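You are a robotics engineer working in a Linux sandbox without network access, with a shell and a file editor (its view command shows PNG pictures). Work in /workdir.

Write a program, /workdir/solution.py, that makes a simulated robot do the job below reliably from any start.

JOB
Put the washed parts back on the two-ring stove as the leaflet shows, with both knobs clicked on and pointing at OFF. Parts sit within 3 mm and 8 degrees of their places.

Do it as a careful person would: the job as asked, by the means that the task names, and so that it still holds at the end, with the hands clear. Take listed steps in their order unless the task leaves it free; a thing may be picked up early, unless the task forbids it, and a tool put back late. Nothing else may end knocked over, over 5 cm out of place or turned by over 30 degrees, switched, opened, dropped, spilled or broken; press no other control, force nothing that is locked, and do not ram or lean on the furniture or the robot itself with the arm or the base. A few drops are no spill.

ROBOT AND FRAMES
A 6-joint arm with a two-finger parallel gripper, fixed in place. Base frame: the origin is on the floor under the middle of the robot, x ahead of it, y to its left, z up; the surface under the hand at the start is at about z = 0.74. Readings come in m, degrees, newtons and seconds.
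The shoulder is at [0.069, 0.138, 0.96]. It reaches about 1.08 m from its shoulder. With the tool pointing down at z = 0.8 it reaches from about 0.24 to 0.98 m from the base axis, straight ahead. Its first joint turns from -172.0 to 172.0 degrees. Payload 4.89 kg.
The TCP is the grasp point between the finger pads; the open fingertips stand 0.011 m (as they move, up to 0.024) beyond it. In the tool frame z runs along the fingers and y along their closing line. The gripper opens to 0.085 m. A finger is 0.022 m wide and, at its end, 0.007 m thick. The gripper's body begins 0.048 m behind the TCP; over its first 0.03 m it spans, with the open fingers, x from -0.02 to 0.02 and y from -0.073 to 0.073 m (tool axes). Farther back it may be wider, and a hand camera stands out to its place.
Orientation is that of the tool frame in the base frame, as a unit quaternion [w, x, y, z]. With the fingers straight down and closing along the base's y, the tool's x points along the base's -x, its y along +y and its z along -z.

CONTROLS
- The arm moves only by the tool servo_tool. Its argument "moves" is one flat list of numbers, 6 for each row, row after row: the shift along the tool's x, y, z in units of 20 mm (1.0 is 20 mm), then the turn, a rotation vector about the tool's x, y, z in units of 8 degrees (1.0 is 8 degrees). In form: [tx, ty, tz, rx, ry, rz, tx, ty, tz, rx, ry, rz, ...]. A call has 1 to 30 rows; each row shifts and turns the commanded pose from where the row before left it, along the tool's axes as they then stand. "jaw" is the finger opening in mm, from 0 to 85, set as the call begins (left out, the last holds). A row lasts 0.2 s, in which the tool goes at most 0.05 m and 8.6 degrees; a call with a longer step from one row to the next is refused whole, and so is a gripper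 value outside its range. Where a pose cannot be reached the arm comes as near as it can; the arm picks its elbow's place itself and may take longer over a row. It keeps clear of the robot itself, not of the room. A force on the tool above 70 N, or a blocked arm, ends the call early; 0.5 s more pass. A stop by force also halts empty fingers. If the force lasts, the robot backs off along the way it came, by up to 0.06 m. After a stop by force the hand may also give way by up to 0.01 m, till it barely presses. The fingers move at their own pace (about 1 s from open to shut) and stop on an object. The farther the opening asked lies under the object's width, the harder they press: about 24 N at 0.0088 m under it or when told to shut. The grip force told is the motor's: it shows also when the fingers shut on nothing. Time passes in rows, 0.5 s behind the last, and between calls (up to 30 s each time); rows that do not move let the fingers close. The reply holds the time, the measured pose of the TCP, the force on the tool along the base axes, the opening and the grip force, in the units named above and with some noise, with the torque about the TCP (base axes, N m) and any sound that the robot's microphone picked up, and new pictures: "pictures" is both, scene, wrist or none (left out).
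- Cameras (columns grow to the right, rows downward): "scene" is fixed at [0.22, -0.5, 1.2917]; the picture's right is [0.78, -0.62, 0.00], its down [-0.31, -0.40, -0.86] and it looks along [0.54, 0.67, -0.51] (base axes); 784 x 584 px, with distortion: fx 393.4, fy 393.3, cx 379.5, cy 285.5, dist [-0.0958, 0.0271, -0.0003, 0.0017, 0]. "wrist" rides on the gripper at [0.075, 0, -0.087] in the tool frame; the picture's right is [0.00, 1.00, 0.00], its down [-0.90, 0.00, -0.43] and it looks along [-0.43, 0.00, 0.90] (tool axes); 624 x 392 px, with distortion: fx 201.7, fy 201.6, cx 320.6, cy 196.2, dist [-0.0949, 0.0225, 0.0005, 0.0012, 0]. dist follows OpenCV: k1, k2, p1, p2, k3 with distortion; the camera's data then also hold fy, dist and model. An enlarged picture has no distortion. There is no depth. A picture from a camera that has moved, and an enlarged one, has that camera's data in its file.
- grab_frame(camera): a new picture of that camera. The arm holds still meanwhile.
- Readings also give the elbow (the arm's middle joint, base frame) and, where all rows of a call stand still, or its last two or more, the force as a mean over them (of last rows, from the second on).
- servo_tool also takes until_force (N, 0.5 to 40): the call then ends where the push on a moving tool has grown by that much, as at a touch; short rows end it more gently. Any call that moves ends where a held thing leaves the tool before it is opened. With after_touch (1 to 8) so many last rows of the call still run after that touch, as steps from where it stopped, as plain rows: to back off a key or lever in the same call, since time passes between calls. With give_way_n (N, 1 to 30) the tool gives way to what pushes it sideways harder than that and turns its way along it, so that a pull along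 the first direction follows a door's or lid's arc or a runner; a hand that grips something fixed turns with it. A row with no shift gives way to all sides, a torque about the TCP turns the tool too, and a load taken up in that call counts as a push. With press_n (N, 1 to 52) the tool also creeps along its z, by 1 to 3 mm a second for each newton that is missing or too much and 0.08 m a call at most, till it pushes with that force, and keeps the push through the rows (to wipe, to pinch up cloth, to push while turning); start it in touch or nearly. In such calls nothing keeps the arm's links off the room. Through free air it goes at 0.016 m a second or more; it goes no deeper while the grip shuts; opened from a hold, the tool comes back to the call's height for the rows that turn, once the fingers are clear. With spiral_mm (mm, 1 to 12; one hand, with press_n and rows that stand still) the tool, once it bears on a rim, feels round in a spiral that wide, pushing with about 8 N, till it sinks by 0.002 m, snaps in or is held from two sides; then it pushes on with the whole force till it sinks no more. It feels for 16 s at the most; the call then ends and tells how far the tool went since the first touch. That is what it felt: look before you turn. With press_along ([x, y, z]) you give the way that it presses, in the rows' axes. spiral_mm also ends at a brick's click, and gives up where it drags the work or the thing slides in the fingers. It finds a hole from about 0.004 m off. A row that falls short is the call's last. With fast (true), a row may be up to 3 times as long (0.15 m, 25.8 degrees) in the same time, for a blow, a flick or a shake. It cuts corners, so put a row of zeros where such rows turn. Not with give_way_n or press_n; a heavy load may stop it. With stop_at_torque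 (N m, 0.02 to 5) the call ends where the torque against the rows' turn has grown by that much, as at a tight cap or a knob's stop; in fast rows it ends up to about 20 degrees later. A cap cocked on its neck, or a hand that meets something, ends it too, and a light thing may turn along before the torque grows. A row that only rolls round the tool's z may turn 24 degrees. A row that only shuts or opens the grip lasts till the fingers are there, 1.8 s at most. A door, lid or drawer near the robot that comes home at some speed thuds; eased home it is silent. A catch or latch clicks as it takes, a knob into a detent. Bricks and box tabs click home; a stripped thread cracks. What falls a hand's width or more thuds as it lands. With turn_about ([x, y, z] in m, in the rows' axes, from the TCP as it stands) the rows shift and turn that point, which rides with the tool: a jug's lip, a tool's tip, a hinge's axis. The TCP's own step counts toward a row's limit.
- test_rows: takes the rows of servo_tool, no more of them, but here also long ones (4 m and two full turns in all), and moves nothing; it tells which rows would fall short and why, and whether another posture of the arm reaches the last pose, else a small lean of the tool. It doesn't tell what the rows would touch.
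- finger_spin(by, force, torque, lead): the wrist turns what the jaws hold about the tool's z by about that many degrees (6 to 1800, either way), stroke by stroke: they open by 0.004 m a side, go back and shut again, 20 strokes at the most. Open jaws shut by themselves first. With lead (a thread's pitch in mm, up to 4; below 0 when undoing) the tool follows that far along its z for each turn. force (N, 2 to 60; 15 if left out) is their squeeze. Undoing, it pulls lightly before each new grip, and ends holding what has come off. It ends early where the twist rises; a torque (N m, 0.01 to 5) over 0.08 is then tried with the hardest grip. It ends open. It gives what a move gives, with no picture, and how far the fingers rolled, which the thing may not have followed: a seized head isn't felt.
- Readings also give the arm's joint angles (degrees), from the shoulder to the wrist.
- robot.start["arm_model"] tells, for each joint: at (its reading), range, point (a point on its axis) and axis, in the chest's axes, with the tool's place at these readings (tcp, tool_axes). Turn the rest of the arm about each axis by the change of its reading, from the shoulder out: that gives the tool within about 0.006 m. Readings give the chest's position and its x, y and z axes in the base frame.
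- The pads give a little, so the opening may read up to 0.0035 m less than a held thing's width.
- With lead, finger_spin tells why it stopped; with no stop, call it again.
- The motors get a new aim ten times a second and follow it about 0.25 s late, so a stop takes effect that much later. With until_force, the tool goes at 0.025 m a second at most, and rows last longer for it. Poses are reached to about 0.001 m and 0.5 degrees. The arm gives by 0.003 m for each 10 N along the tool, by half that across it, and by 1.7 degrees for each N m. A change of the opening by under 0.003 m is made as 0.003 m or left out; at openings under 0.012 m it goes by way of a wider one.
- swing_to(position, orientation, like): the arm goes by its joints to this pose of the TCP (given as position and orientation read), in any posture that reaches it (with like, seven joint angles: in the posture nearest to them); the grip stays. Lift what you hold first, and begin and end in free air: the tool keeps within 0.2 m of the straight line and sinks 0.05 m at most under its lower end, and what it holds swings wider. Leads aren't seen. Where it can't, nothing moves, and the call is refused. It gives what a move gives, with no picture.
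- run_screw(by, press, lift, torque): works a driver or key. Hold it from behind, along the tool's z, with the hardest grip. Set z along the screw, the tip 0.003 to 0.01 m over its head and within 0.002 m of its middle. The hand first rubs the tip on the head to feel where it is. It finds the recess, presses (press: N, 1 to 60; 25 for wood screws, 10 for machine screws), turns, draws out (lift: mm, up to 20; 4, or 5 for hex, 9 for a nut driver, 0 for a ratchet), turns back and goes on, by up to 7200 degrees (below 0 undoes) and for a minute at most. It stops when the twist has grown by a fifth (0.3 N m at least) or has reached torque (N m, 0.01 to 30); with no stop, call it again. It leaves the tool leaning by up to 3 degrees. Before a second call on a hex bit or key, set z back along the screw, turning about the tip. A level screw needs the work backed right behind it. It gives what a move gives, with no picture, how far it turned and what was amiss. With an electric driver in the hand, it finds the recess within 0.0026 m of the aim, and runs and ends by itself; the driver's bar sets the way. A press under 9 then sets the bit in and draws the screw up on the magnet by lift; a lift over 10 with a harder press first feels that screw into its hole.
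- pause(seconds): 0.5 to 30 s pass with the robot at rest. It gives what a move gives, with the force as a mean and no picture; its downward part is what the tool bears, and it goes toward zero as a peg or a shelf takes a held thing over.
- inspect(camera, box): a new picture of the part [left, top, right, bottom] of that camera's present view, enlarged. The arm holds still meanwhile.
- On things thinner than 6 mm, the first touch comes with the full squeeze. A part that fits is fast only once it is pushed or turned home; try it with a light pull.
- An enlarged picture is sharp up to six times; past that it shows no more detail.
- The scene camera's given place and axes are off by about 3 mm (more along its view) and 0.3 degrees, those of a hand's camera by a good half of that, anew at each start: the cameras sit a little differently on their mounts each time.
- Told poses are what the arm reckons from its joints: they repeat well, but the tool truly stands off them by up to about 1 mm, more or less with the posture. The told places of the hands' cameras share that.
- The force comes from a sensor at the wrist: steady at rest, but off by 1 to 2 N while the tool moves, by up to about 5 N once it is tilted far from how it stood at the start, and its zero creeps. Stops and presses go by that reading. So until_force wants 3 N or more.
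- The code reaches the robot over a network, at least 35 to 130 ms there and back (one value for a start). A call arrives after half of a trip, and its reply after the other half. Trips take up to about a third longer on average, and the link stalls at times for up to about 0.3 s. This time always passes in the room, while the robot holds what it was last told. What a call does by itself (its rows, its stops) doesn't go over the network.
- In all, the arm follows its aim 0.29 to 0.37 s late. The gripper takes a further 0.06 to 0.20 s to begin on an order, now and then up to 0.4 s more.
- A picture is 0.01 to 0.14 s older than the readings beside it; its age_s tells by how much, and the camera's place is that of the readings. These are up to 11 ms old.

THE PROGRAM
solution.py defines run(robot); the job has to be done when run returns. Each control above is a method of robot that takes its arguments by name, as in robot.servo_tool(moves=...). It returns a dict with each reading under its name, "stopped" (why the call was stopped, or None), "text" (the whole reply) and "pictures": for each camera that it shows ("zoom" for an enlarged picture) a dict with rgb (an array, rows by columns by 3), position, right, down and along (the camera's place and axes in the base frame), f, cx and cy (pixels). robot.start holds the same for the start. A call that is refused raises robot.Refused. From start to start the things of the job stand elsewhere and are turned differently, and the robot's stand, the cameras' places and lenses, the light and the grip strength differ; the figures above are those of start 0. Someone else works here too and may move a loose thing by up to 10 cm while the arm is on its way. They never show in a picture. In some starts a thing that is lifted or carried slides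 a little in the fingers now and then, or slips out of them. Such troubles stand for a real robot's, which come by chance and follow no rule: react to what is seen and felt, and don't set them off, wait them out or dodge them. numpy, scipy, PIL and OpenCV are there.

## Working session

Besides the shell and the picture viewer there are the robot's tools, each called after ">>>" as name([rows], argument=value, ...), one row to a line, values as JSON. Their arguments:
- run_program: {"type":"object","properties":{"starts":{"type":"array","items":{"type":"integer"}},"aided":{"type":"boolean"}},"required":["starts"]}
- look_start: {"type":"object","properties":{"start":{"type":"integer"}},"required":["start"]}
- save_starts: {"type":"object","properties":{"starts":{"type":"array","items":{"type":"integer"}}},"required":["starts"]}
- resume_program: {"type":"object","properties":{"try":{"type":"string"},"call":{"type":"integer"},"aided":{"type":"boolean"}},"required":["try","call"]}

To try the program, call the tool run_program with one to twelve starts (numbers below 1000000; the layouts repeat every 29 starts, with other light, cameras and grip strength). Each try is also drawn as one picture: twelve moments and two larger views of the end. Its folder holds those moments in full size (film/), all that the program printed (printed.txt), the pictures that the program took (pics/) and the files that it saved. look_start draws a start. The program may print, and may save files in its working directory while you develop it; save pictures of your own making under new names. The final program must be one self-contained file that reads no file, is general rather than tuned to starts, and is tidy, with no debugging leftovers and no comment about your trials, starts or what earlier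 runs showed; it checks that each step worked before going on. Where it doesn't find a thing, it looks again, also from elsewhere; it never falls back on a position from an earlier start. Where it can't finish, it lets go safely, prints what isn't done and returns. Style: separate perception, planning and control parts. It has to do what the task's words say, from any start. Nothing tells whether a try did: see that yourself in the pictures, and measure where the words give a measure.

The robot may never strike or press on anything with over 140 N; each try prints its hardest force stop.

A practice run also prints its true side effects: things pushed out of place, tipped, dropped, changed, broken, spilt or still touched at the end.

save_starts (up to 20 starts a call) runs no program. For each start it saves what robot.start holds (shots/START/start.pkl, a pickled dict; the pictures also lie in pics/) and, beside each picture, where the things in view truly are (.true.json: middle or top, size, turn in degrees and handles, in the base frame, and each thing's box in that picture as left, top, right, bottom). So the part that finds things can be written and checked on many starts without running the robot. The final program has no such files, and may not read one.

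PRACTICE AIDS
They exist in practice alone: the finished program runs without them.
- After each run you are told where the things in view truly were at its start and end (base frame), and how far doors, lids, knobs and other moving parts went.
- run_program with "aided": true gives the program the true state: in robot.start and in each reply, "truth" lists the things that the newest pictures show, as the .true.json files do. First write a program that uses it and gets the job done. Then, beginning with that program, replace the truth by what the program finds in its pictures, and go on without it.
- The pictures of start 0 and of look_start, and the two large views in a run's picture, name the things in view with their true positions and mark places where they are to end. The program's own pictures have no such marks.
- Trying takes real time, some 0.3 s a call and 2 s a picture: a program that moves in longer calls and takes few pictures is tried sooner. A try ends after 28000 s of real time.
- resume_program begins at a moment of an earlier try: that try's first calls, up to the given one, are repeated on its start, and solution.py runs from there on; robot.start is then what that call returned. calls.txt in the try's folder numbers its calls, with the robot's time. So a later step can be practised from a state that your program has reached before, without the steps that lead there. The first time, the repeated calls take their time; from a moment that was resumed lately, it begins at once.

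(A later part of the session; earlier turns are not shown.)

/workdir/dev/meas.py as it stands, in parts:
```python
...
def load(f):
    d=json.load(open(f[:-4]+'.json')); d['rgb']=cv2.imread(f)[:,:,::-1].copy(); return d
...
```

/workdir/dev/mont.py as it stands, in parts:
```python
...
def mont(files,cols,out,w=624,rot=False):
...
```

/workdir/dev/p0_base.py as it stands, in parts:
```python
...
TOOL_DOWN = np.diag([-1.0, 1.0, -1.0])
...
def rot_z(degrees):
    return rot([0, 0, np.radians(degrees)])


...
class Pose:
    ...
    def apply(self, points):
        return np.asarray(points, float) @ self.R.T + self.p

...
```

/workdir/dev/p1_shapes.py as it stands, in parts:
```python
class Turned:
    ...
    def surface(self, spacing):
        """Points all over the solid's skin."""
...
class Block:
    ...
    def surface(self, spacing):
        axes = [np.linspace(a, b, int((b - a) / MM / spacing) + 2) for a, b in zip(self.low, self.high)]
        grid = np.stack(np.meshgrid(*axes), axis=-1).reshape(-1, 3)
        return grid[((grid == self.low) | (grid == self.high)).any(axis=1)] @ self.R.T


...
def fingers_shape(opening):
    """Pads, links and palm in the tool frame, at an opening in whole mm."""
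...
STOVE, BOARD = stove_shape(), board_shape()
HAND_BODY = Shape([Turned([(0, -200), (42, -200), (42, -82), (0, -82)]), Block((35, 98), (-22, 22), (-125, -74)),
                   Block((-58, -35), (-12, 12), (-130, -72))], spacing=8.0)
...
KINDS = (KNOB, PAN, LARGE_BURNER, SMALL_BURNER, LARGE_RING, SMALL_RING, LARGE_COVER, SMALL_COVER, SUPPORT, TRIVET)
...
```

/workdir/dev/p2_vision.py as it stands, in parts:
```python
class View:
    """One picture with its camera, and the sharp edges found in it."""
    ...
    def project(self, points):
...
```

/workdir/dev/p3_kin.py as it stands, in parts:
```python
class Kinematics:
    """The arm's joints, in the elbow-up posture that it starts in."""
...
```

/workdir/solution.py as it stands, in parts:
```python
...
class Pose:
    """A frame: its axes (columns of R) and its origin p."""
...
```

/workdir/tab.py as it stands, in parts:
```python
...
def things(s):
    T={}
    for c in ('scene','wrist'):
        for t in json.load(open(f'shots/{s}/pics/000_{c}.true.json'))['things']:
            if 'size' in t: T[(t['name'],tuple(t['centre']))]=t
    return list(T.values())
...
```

```bash
cd /workdir && cat dev/meas.py && cat tab.py && cat dev/mont.py && cat solution.py | tail -80
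```

```text
import json,glob,sys
exec(open('dev/p0_base.py').read()+open('dev/p1_shapes.py').read()+open('dev/p2_vision.py').read())
sys.path.insert(0,'dev'); from mont import mont
def load(f):
    d=json.load(open(f[:-4]+'.json')); d['rgb']=cv2.imread(f)[:,:,::-1].copy(); return d
def draw(view,items):
    im=np.ascontiguousarray(view.rgb[:,:,::-1]).copy()
    for shape,pose in items:
        i=visible_edges(shape,pose,view)
        for u in view.project(pose.apply(shape.points[i])):
            cv2.circle(im,(int(round(u[0]*16)),int(round(u[1]*16))),14,(255,0,255),-1,cv2.LINE_AA,4)
    return im
def solve(build,params,free,viewsets,corr,fit_corr,sigmas,prior=None):
    """build(params)->list of (shape,pose); generic numeric fit"""
    params=dict(params)
    for sg in sigmas:
        items=build(params)
        D=[]
        for k in free:
            q=dict(params); q[k]+=0.001
            D.append([(p2.apply(s2.points)-p1.apply(s1.points))/0.001 if len(s1.points)==len(s2.points) else 0*s1.points for (s1,p1),(s2,p2) in zip(items,build(q))])
        n=len(free)+6; H=np.zeros((n,n)); g=np.zeros(n); res=[]
        for j,((shape,pose),views) in enumerate(zip(items,viewsets)):
            for v in views:
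                v.camera=v.told@corr
                i=visible_edges(shape,pose,v)
                if len(i)<3: continue
                X,m,d,w,sc=pull_of_edges(shape,pose,v,i,sg*MM)
                ml=m@v.camera.R; Xl=v.camera.local(X)
                J=np.column_stack([(D[k][j][i]*m).sum(1) for k in range(len(free))]+[-ml*MM*fit_corr,-np.cross(Xl,ml)*np.radians(0.1)*fit_corr])/MM
                H+=J.T@(J*w[:,None]); g+=J.T@(w*d/MM); res.append(np.sqrt((w*d*d).sum()/w.sum())/MM)
        x=np.linalg.solve(H+np.eye(n)*0.3,g)
        for k,dx in zip(free,x): params[k]+=dx
        corr=corr@Pose(rot(x[-3:]*np.radians(0.1)),x[-6:-3]*MM)
    return params,corr,np.round(res,2)
class Light(Shape):
    def __init__(self, solids, edges):
        self.solids = solids
        self.points, self.tangents, self.lengths = (np.concatenate(column) for column in zip(*edges))
def hough(views,pose,rs,zs,centres=((0,0),),top=12):
    a=np.arange(90)*2*np.pi/90; S=np.zeros((len(zs),len(rs)))
    for c in centres:
      for v in views:
        for iz,z in enumerate(zs):
            P=np.stack([c[0]+np.outer(rs,np.cos(a)),c[1]+np.outer(rs,np.sin(a)),np.full((len(rs),90),z)],-1).reshape(-1,3)*MM
            T=np.tile(np.column_stack([-np.sin(a),np.cos(a),0*a]),(len(rs),1))
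            uv,n,_,_=v.across(pose.apply(P),T@pose.R.T)
            S[iz]+=v.profiles(uv,n,np.array([-.7,0,.7])).max(1).reshape(len(rs),90).mean(1)
    S/=len(views)*len(centres)
    pk=np.argwhere((S==ndimage.maximum_filter(S,(9,5)))&(S>0.1)); pk=sorted(pk,key=lambda k:-S[tuple(k)])[:top]
    print('  ',[(round(float(rs[j]),1),round(float(zs[i]),1),round(float(S[i,j]),2)) for i,j in pk])
    return S
import json,pickle,sys,numpy as np
def things(s):
    T={}
    for c in ('scene','wrist'):
        for t in json.load(open(f'shots/{s}/pics/000_{c}.true.json'))['things']:
            if 'size' in t: T[(t['name'],tuple(t['centre']))]=t
    return list(T.values())
if __name__=='__main__':
  for s in range(29):
    T=things(s)
    st=[t for t in T if t['name']=='two-ring stove'][0]
    print(s,st['centre'][:2],st['yaw'],len(T),' | '.join(f"{t['name']} t{t['tilt']} z{t['centre'][2]}" for t in T if t['tilt']>0), '|| far',max(round(np.hypot(*t['centre'][:2]),2) for t in T), [t['name'] for t in T if t['name'] not in ('two-ring stove','drip pan','large burner','small burner','large flame ring','small flame ring','large burner cover','small burner cover','pan support','coffee pot trivet','gas knob','stove parts board')])
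import cv2,sys,numpy as np
def mont(files,cols,out,w=624,rot=False):
    ims=[]
    for f in files:
        im=cv2.imread(f) if isinstance(f,str) else f
        if rot: im=im[::-1,::-1]
        h=int(im.shape[0]*w/im.shape[1]); im=cv2.resize(im,(w,h),interpolation=cv2.INTER_AREA if w<im.shape[1] else cv2.INTER_CUBIC)
        if isinstance(f,str): cv2.putText(im,f.split('/')[-1][:-4],(4,14),0,0.5,(0,0,255),1)
        ims.append(im)
    H=max(i.shape[0] for i in ims)
    ims=[np.pad(i,((0,H-i.shape[0]),(0,0),(0,0))) for i in ims]
    while len(ims)%cols: ims.append(ims[0]*0)
    cv2.imwrite(out,np.vstack([np.hstack(ims[i:i+cols]) for i in range(0,len(ims),cols)]))
if __name__=='__main__':
    a=sys.argv[1:]; rot=False
    if a[0]=='rot': rot=True; a=a[1:]
    mont(a[3:],int(a[1]),a[0],int(a[2]),rot)
    def spare(self, pose):
        """How much reach is left at this pose, in m; negative where the arm can't or shouldn't go."""
        _, stretch, _, _, swing, roll = self.solve(pose)
        if abs(np.degrees(roll)) > self.roll_limit - 6 or abs(np.degrees(swing)) > 68 or stretch < 0.22:
            return -1.0
        return self.upper + self.fore - 0.008 - stretch

    def path(self, start, goal):
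        """A function of 0..1 that leads from one pose to another within the joints' limits."""
        a, b = self.solve(start), self.solve(goal)

        def between(t):
            pose = self.pose(a + (b - a) * t)
            pose.p[2] = start.p[2] + (goal.p[2] - start.p[2]) * t
            return pose
        return between

def pose_of(reading):
    w, x, y, z = reading["orientation"]
    return Pose(Rotation.from_quat([x, y, z, w]).as_matrix(), np.array(reading["position"], float))
def pose_of_picture(p):
    return Pose(np.column_stack([p['right'],p['down'],p['along']]),np.array(p['position'],float))
def straight(a,b):
    turn=rotation_vector(a.R.T@b.R)
    return lambda t: Pose(a.R@rot(turn*t),a.p+(b.p-a.p)*t)
class Arm:
    def __init__(s,robot):
        s.robot=robot; s.reading=robot.start; s.kin=Kinematics(robot.start)
        s.mount=s.pose.inverse()@pose_of_picture(robot.start['pictures']['wrist'])
        s.lens=robot.start['pictures']['wrist']
    @property
    def pose(s): return pose_of(s.reading)
    def rows(s,path,step,turn=7.5,ease=True):
        ts=np.linspace(0,1,41); P=[path(t) for t in ts]
        cost=np.r_[0,np.cumsum([max(np.linalg.norm(b.p-a.p)/step,np.degrees(np.linalg.norm(rotation_vector(a.R.T@b.R)))/turn,1e-9) for a,b in zip(P,P[1:])])]
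        n=int(np.ceil(cost[-1]))+(2 if ease and cost[-1]>0.3 else 0)
        n=max(n,1)
        v=np.minimum(np.minimum(np.arange(1,n+1),np.arange(n,0,-1))/3,1) if ease else np.ones(n)
        P=[s.pose]+[path(t) for t in np.interp(np.cumsum(v)/v.sum()*cost[-1],cost,ts)]
        return [np.r_[a.local(b.p)/0.02,np.degrees(rotation_vector(a.R.T@b.R))/8] for a,b in zip(P,P[1:])]
    def send(s,rows,**k):
        for i in range(0,len(rows),30):
            s.reading=s.robot.servo_tool(moves=[float(x) for r in rows[i:i+30] for x in r],**k)
            if s.reading['stopped']: print('   STOP',s.reading['stopped'][:110]); return False
            if 'sound' in s.reading['text'] or 'hear' in s.reading['text']: print('   SOUND',[l for l in s.reading['text'].split('\n') if 'sound' in l or 'hear' in l])
        return True
    def travel(s,goal,**k): return s.send(s.rows(s.kin.path(s.pose,goal),0.045)+[np.zeros(6)],**k)
    def line(s,goal,step=0.03,**k): return s.send(s.rows(straight(s.pose,goal),step)+[np.zeros(6)],**k)
    def jaw(s,w): return s.send([np.zeros(6)],jaw=w)
    def err(s,goal): return np.round((s.pose.p-goal.p)*1000,2), np.round(np.degrees(rotation_vector(s.pose.R@goal.R.T)),2)
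    def zoom(s,X,size):
        c=(s.pose@s.mount).local(X); L=s.lens; u=c[:2]/c[2]; u=u*(1+L['dist'][0]*(u@u)+L['dist'][1]*(u@u)**2)*L['f']+[L['cx'],L['cy']]
        h=max(33,size/2/c[2]*L['f']); H,W=L['rgb'].shape[:2]
        box=np.clip([u[0]-h*W/H,u[1]-h,u[0]+h*W/H,u[1]+h],0,[W,H,W,H])
        return s.robot.inspect(camera='wrist',box=[int(b) for b in box])['pictures']['zoom']
    def view_pose(s,X,d,yaw,pitch):
        for extra in range(0,50,5):
            az=heading(X-s.kin.base)
            R=rot_z(az)@rot_y(-extra)@rot_z(yaw-az)@rot_y(-pitch)@TOOL_DOWN
            P=Pose(R,X-d*(R@unit([-0.35,0,0.937]))-R@s.mount.p)
            if s.kin.spare(P)>0.01: return P
def tip(w): return 0.011+(np.sqrt(57.15**2-(w*500-5.5)**2)-43.5)/1000
def vantage(a,X,d,yaw,pitch,off=12):
    for extra in range(0,50,5):
        az=heading(X-a.kin.base)
        R=rot_z(az)@rot_y(-extra)@rot_z(yaw-az)@rot_y(-pitch)@TOOL_DOWN
        P=Pose(R,X-d*(R@rot_y(-off)@UP)-R@a.mount.p)
        if a.kin.spare(P)>0.02: return P
def run(robot):
    a=Arm(robot)
    st=[t for t in robot.start['truth'] if t['name']=='two-ring stove'][0]; S=at(*st['centre'][:2],0.807,st['yaw']+90)
    a.travel(vantage(a,np.array([0.78,0.1,0.8]),0.45,0,10)); robot.grab_frame(camera='wrist')
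    for yaw,pitch,d in ((0,30,0.3),(-65,5,0.3),(65,5,0.3)):
        a.travel(vantage(a,S.p,d,yaw,pitch,15)); a.zoom(S.p,0.25)
    for x,y in ((0.03,0.38),(-0.18,0.38),(-0.2,0),(-0.18,-0.38),(0.03,-0.38)):
        X=S.apply([x,y,-0.045])
        a.travel(vantage(a,X,0.42,0,6)); a.zoom(X,0.3)
    s=robot.start['pictures']['scene']
    c=pose_of_picture(s).local(S.apply([0.32,0,0.07])); u=c[:2]/c[2]*s['f']+[s['cx'],s['cy']]; h=0.2/c[2]*s['f']
    robot.inspect(camera='scene',box=[int(v) for v in np.clip([u[0]-h,u[1]-h*.8,u[0]+h,u[1]+h*.8],0,[784,584,784,584])])
```

```bash
cd /workdir && python3 dev/mont.py /tmp/a.png 3 640 runs/011_start5/pics/*.png; ls runs/011_start5/pics runs; cat runs/011_start5/pics/00[12]*.json | head -c 1500; python3 -c "
from tab import things
for t in things(5): print({k:v for k,v in t.items() if k!='box'})"
```

```text
runs:
003_start1
004_start1
005_start1
006_start1
007_start2
008_start16
009_start16
010_start3
011_start0
011_start1
011_start11
011_start17
011_start5
011_start6

runs/011_start5/pics:
000_scene.json
000_scene.png
000_wrist.json
000_wrist.png
002_wrist.json
002_wrist.png
005_zoom.json
005_zoom.png
007_zoom.json
007_zoom.png
010_zoom.json
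010_zoom.png
012_zoom.json
012_zoom.png
015_zoom.json
015_zoom.png
017_zoom.json
017_zoom.png
020_zoom.json
020_zoom.png
022_zoom.json
022_zoom.png
023_zoom.json
023_zoom.png
{"position": [0.6108, 0.0997, 1.2177], "right": [0.0001, 1.0, 0.0015], "down": [0.8144, -0.001, 0.5802], "along": [0.5802, 0.0011, -0.8144], "f": 201.7, "cx": 320.6, "cy": 196.2, "fy": 201.6, "dist": [-0.0949, 0.0225, 0.0005, 0.0012, 0], "model": "radial", "age_s": 0.041}{'name': 'two-ring stove', 'centre': [0.775, 0.23, 0.786], 'size': [0.36, 0.22, 0.069], 'yaw': -90.0, 'tilt': 0, 'foot_top_z': [0.752, 0.821]}
{'name': 'drip pan', 'centre': [0.585, 0.521, 0.758], 'size': [0.116, 0.116, 0.012], 'yaw': 170.0, 'tilt': 0, 'foot_top_z': [0.752, 0.764]}
{'name': 'large burner', 'centre': [0.713, 0.694, 0.759], 'size': [0.056, 0.056, 0.032], 'yaw': -5.0, 'tilt': 43, 'foot_top_z': [0.725, 0.793]}
{'name': 'large flame ring', 'centre': [0.605, 0.63, 0.758], 'size': [0.056, 0.056, 0.013], 'yaw': -90.0, 'tilt': 0, 'foot_top_z': [0.752, 0.765]}
{'name': 'large burner cover', 'centre': [0.605, 0.395, 0.758], 'size': [0.058, 0.058, 0.013], 'yaw': -90.0, 'tilt': 0, 'foot_top_z': [0.752, 0.765]}
{'name': 'pan support', 'centre': [0.805, 0.525, 0.781], 'size': [0.148, 0.148, 0.059], 'yaw': -101.0, 'tilt': 0, 'foot_top_z': [0.752, 0.811]}
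{'name': 'drip pan', 'centre': [0.63, -0.05, 0.758], 'size': [0.116, 0.116, 0.012], 'yaw': -90.0, 'tilt': 0, 'foot_top_z': [0.752, 0.764]}
{'name': 'small burner', 'centre': [0.757, -0.001, 0.768], 'size': [0.044, 0.044, 0.032], 'yaw': -41.0, 'tilt': 0, 'foot_top_z': [0.752, 0.784]}
{'name': 'small flame ring', 'centre': [0.6, -0.224, 0.754], 'size': [0.044, 0.044, 0.013], 'yaw': -152.0, 'tilt': 21, 'foot_top_z': [0.737, 0.77]}
{'name': 'small burner cover', 'centre': [0.576, 0.061, 0.758], 'size': [0.046, 0.046, 0.013], 'yaw': -8.0, 'tilt': 0, 'foot_top_z': [0.752, 0.765]}
{'name': 'pan support', 'centre': [0.836, -0.148, 0.781], 'size': [0.148, 0.148, 0.059], 'yaw': -5.0, 'tilt': 0, 'foot_top_z': [0.752, 0.811]}
{'name': 'coffee pot trivet', 'centre': [0.605, 0.23, 0.759], 'size': [0.06, 0.06, 0.014], 'yaw': -90.0, 'tilt': 0, 'foot_top_z': [0.752, 0.766]}
{'name': 'gas knob', 'centre': [0.605, 0.315, 0.763], 'size': [0.034, 0.034, 0.023], 'yaw': -115.0, 'tilt': 0, 'foot_top_z': [0.752, 0.775]}
{'name': 'gas knob', 'centre': [0.604, 0.136, 0.763], 'size': [0.034, 0.034, 0.023], 'yaw': -105.0, 'tilt': 0, 'foot_top_z': [0.752, 0.775]}
```

View /tmp/a.png

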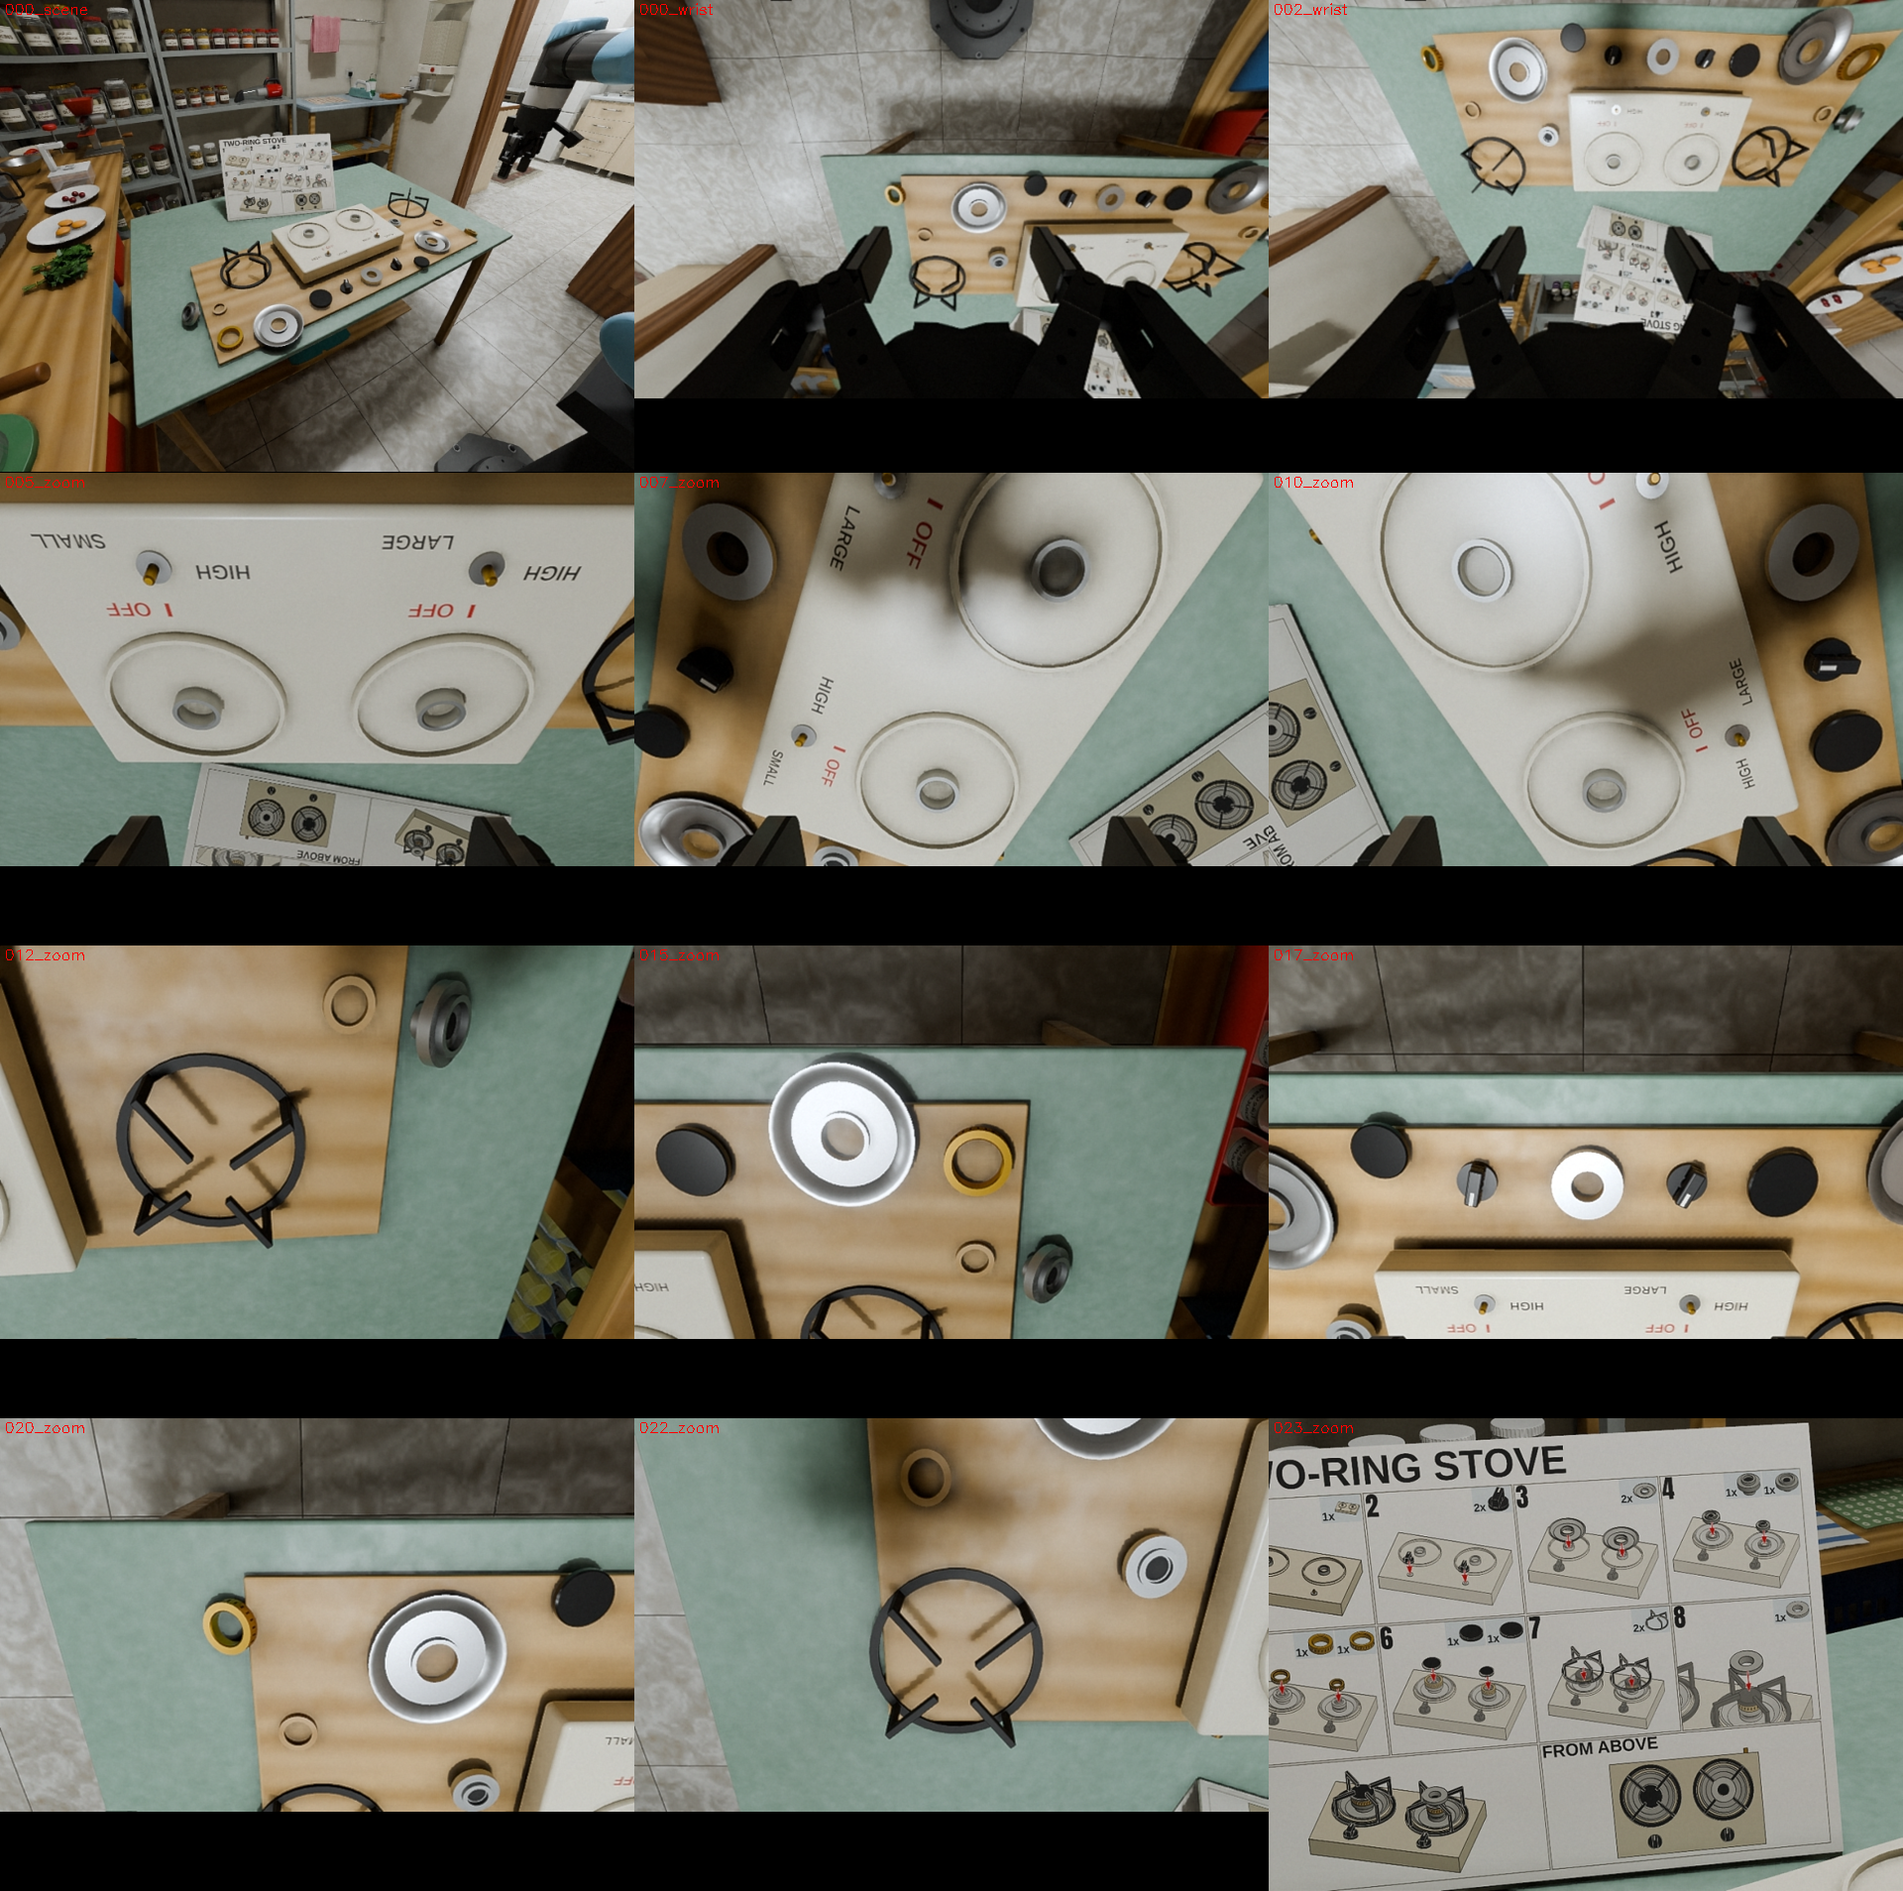

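View /workdir/start0/pics/000_scene.png

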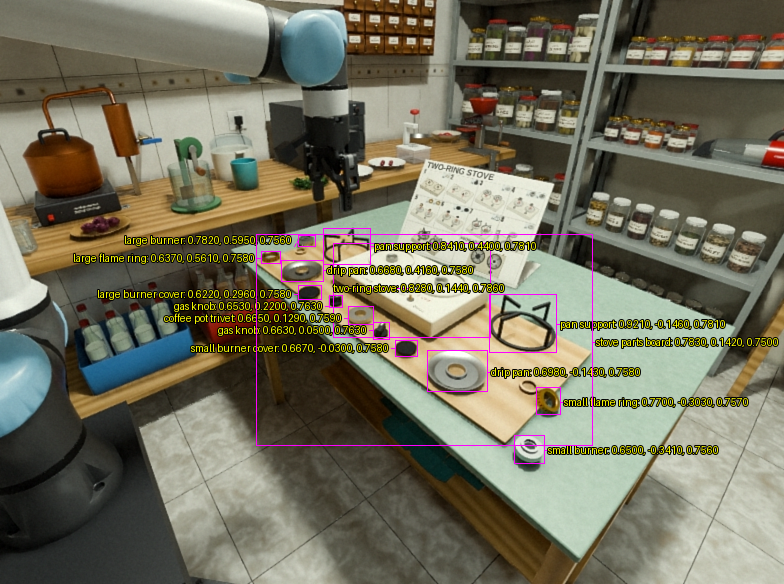

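```bash
cd /workdir && ls runs/006_start1/pics runs/010_start3/pics | tr '\n' ' '; cat runs/006_start1/calls.txt | cut -c1-200 | head -30; python3 - <<'E'
import pickle,numpy as np
exec(open('dev/p0_base.py').read()+open('dev/p1_shapes.py').read()+open('dev/p3_kin.py').read())
s=pickle.load(open('shots/1/start.pkl','rb'))
k=Kinematics(s); print(vars(k)); print(s.keys()); print(s['arm_model'])
for K in KINDS: print(K.name,len(K.shape.points),len(K.shape.skin),K.shape.radius,K.shape.height)
print(len(STOVE.points),len(STOVE.skin),len(BOARD.skin),len(HAND_BODY.skin),len(fingers_shape(50).skin))
E
```

```text
runs/006_start1/pics: 000_scene.json 000_scene.png 000_wrist.json 000_wrist.png 038_scene.json 038_scene.png 039_zoom.json 039_zoom.png 041_scene.json 041_scene.png 042_zoom.json 042_zoom.png  runs/010_start3/pics: 000_scene.json 000_scene.png 000_wrist.json 000_wrist.png 011_zoom.json 011_zoom.png 034_zoom.json 034_zoom.png 057_zoom.json 057_zoom.png 073_zoom.json 073_zoom.png 088_zoom.json 088_zoom.png 103_zoom.json 103_zoom.png 117_zoom.json 117_zoom.png 132_zoom.json 132_zoom.png 145_zoom.json 145_zoom.png 159_zoom.json 159_zoom.png 173_zoom.json 173_zoom.png 186_zoom.json 186_zoom.png 199_zoom.json 199_zoom.png 205_zoom.json 205_zoom.png 1 4.7 s servo_tool
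2 6.6 s servo_tool
3 7.5 s servo_tool
4 8.5 s servo_tool
5 9.4 s servo_tool
6 11.6 s servo_tool
7 13.1 s servo_tool
8 14.0 s servo_tool
9 16.9 s servo_tool
10 18.0 s pause
11 18.9 s servo_tool
12 20.5 s servo_tool
13 23.1 s servo_tool
14 24.2 s pause
15 25.1 s servo_tool
16 26.5 s servo_tool
17 28.9 s servo_tool
18 29.9 s pause
19 30.9 s servo_tool
20 32.4 s servo_tool
21 34.8 s servo_tool
22 35.9 s pause
23 36.8 s servo_tool
24 38.1 s servo_tool
25 40.5 s servo_tool
26 41.5 s pause
27 42.5 s servo_tool
28 44.0 s servo_tool
29 47.2 s servo_tool
30 47.2 s grab_frame
{'base': array([6.000e-02, 1.000e-04, 9.599e-01]), 'upper': np.float64(0.42498183298305353), 'fore': np.float64(0.39204555825219933), 'offset': np.float64(0.13404977), 'link': np.float64(0.09997712999999996), 'hand': np.float64(0.24204509), 'roll_limit': 175.0}
dict_keys(['stopped', 'text', 'time', 'position', 'orientation', 'force', 'moment', 'width', 'grip_force', 'joint angles', 'elbow', 'chest position', 'chest axes', 'pictures', 'arm_model'])
{'at': [-22.94, -10.17, 0.0, 115.74, 105.59, 89.96, -22.93], 'range': [[-170.0, 170.0], [-95.0, 112.0], [0.0, 0.0], [2.0, 164.0], [-66.0, 273.0], [-170.0, 170.0], [-175.0, 175.0]], 'point': [[0.06, 0.0, 0.0], [0.1138, 0.1271, 0.0], [0.1138, 0.1271, 0.0], [-0.0064, 0.0357, 0.4183], [0.3414, -0.1115, 0.3131], [0.3909, 0.0055, 0.3131], [0.483, -0.0335, 0.2132]], 'axis': [[0.0, 0.0, 1.0], [0.3898, 0.9209, 0.0], [0.0, 0.0, 0.0], [0.3898, 0.9209, 0.0], [-0.3898, -0.9209, 0.0], [-0.9209, 0.3898, -0.0004], [0.0007, 0.0005, -1.0]], 'slides': [False, False, False, False, False, False, False], 'tcp': [0.4831, -0.0334, 0.0711], 'tool_axes': [[-1.0, 0.0003, -0.0007], [0.0003, 1.0, 0.0005], [0.0007, 0.0005, -1.0]]}
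knob 206 720 0.017088007490635063 0.023
drip pan 464 2916 0.05800000000000001 0.012
large burner 441 1287 0.028000000000000004 0.032
small burner 351 925 0.022000000000000006 0.032
large flame ring 352 878 0.028000000000000004 0.013000000000000001
small flame ring 262 665 0.022000000000000006 0.013000000000000001
large cover 311 909 0.029000000000000005 0.013000000000000001
small cover 235 612 0.023000000000000003 0.013000000000000001
pan support 688 2942 0.07400000000000001 0.0588
trivet 313 1018 0.030000000000000006 0.014
1066 45332 71754 1144 4346
```

```bash
cd /workdir && cat > dev/t_hand.py <<'E'
exec(open('dev/meas.py').read()); exec(open('dev/p3_kin.py').read())
import pickle
s=pickle.load(open('shots/1/start.pkl','rb'))
def pp(p): return Pose(np.column_stack([p['right'],p['down'],p['along']]),np.array(p['position'],float))
def pose_of(reading):
    w, x, y, z = reading["orientation"]
    return Pose(Rotation.from_quat([x, y, z, w]).as_matrix(), np.array(reading["position"], float))
print(open('runs/006_start1/printed.txt').read()[-600:])
E
python3 dev/t_hand.py; cat runs/006_start1/solution.py 2>/dev/null | tail -25; ls runs/006_start1; python3 dev/mont.py /tmp/a.png 2 780 runs/006_start1/pics/039_zoom.png runs/006_start1/pics/042_zoom.png
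```

```text
n the tool changed by as much as was asked; the commanded pose now lies on the row's line, as far along as the tool got 0.02461499365315556
    [0.7452 0.0799 0.8312] [-0.3, 0.1, 0.5]
STOP stopped in row 9: the force on the tool changed by as much as was asked; the commanded pose now lies on the row's line, as far along as the tool got
0 0.0 [0.7452 0.08   0.8308] [-0.2, -0.1, 1.0] stopped in row 9: the force on the tool changed by as much as was asked; the commanded pose now lies on the row's line, as far along as the tool got 0.024384729936952326
    [0.745  0.08   0.8309] [-0.1, -0.3, 0.4]

    def jaw(s,w): return s.send([[0]*6],jaw=w)
def tip(w): return 0.011+(np.sqrt(57.15**2-(w*500-5.5)**2)-43.5)/1000
def run(robot):
    a=Arm(robot)
    P=np.array([0.68,0.47,0.83])
    a.go(P,DOWN); print(a.err(P,DOWN)); print(a.r['text'])
    a.go(P,DOWN); print(a.err(P,DOWN))
    a.go(P,DOWN); print(a.err(P,DOWN))
    a.send([[0]*6]); print('zero',a.err(P,DOWN))
    a.send([[0]*6]); print('zero',a.err(P,DOWN))
    P=np.array([0.70,0.22,0.9]); a.go(P,DOWN); print(a.err(P,DOWN))
    P=np.array([0.745,0.08,0.85]); a.go(P,DOWN); print(a.err(P,DOWN))
    for w in (85,60,40,15,0):
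        a.jaw(w)
        a.go(a.p-[0,0,0.06],DOWN,step=0.003,until_force=4)
        print(w,a.r['width'],a.p,a.r['force'],a.r['stopped'],tip(w/1000))
        a.r=robot.pause(seconds=0.5); print('   ',a.p,a.r['force'])
        a.go(P,DOWN)
    a.jaw(40)
    s=robot.start['pictures']['scene']
    for yaw in (-35,55):
        P=s['position']+0.42*s['along']; P[2]=1.1
        a.go(P,Rz(yaw)@DOWN)
        s=robot.grab_frame(camera='scene')['pictures']['scene']
        zoom(robot,s,P+[0,0,0.06],0.26,'scene')
calls.txt
film
film.png
pics
printed.txt
solution.py
```

View /tmp/a.png

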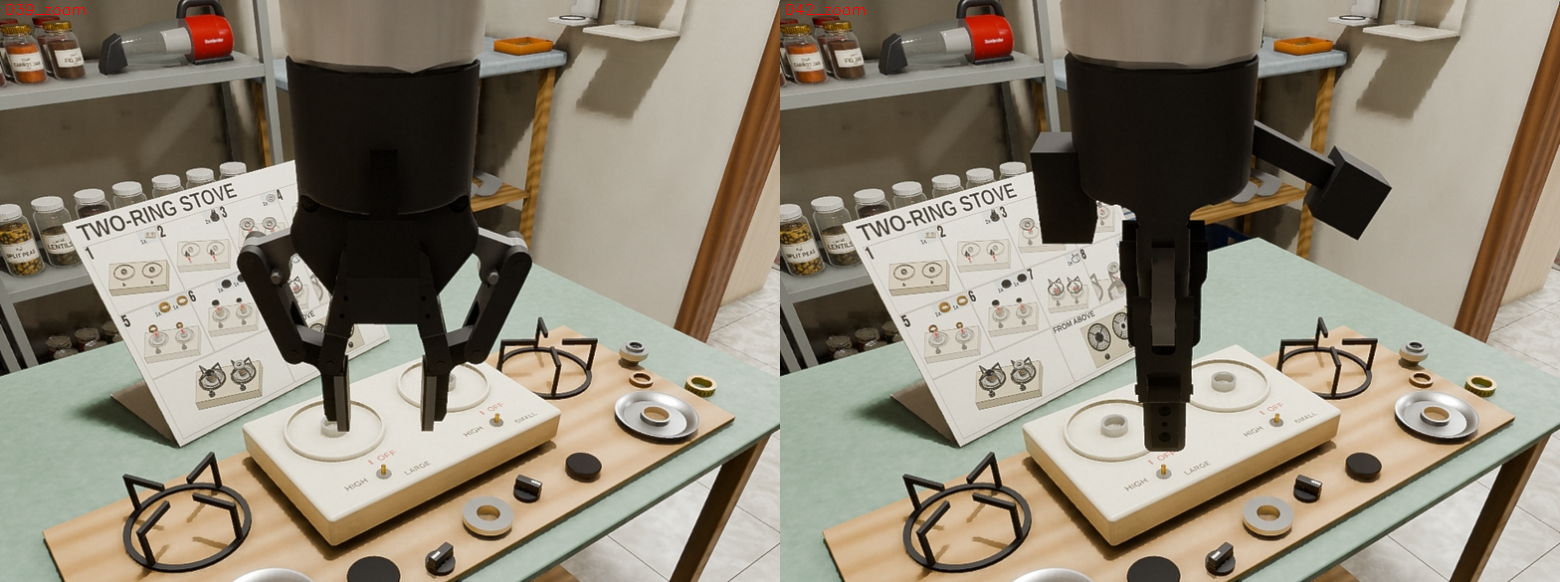

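```bash
cd /workdir && cat > dev/t_hand.py <<'E'
exec(open('dev/meas.py').read()); exec(open('dev/p3_kin.py').read())
import pickle
s=pickle.load(open('shots/1/start.pkl','rb'))
sc=s['pictures']['scene']
P=np.array(sc['position'])+0.42*np.array(sc['along']); P[2]=1.1
ims=[]
for f,yaw in (('039',-35),('042',55)):
    v=View(load(f'runs/006_start1/pics/{f}_zoom.png'))
    T=Pose(rot_z(yaw)@TOOL_DOWN,P)
    im=np.clip(255*(v.rgb[:,:,::-1]/255.)**0.55,0,255).astype(np.uint8).copy()
    for sh in (fingers_shape(40),HAND_BODY):
        for so in sh.solids:
            u=v.project(T.apply(so.surface(3)))
            cv2.polylines(im,[cv2.convexHull(u.astype(np.int32))],True,(255,0,255),1)
    ims.append(im)
mont(ims,2,'/tmp/a.png',900)
E
python3 dev/t_hand.py
```

```text
(no output)
```

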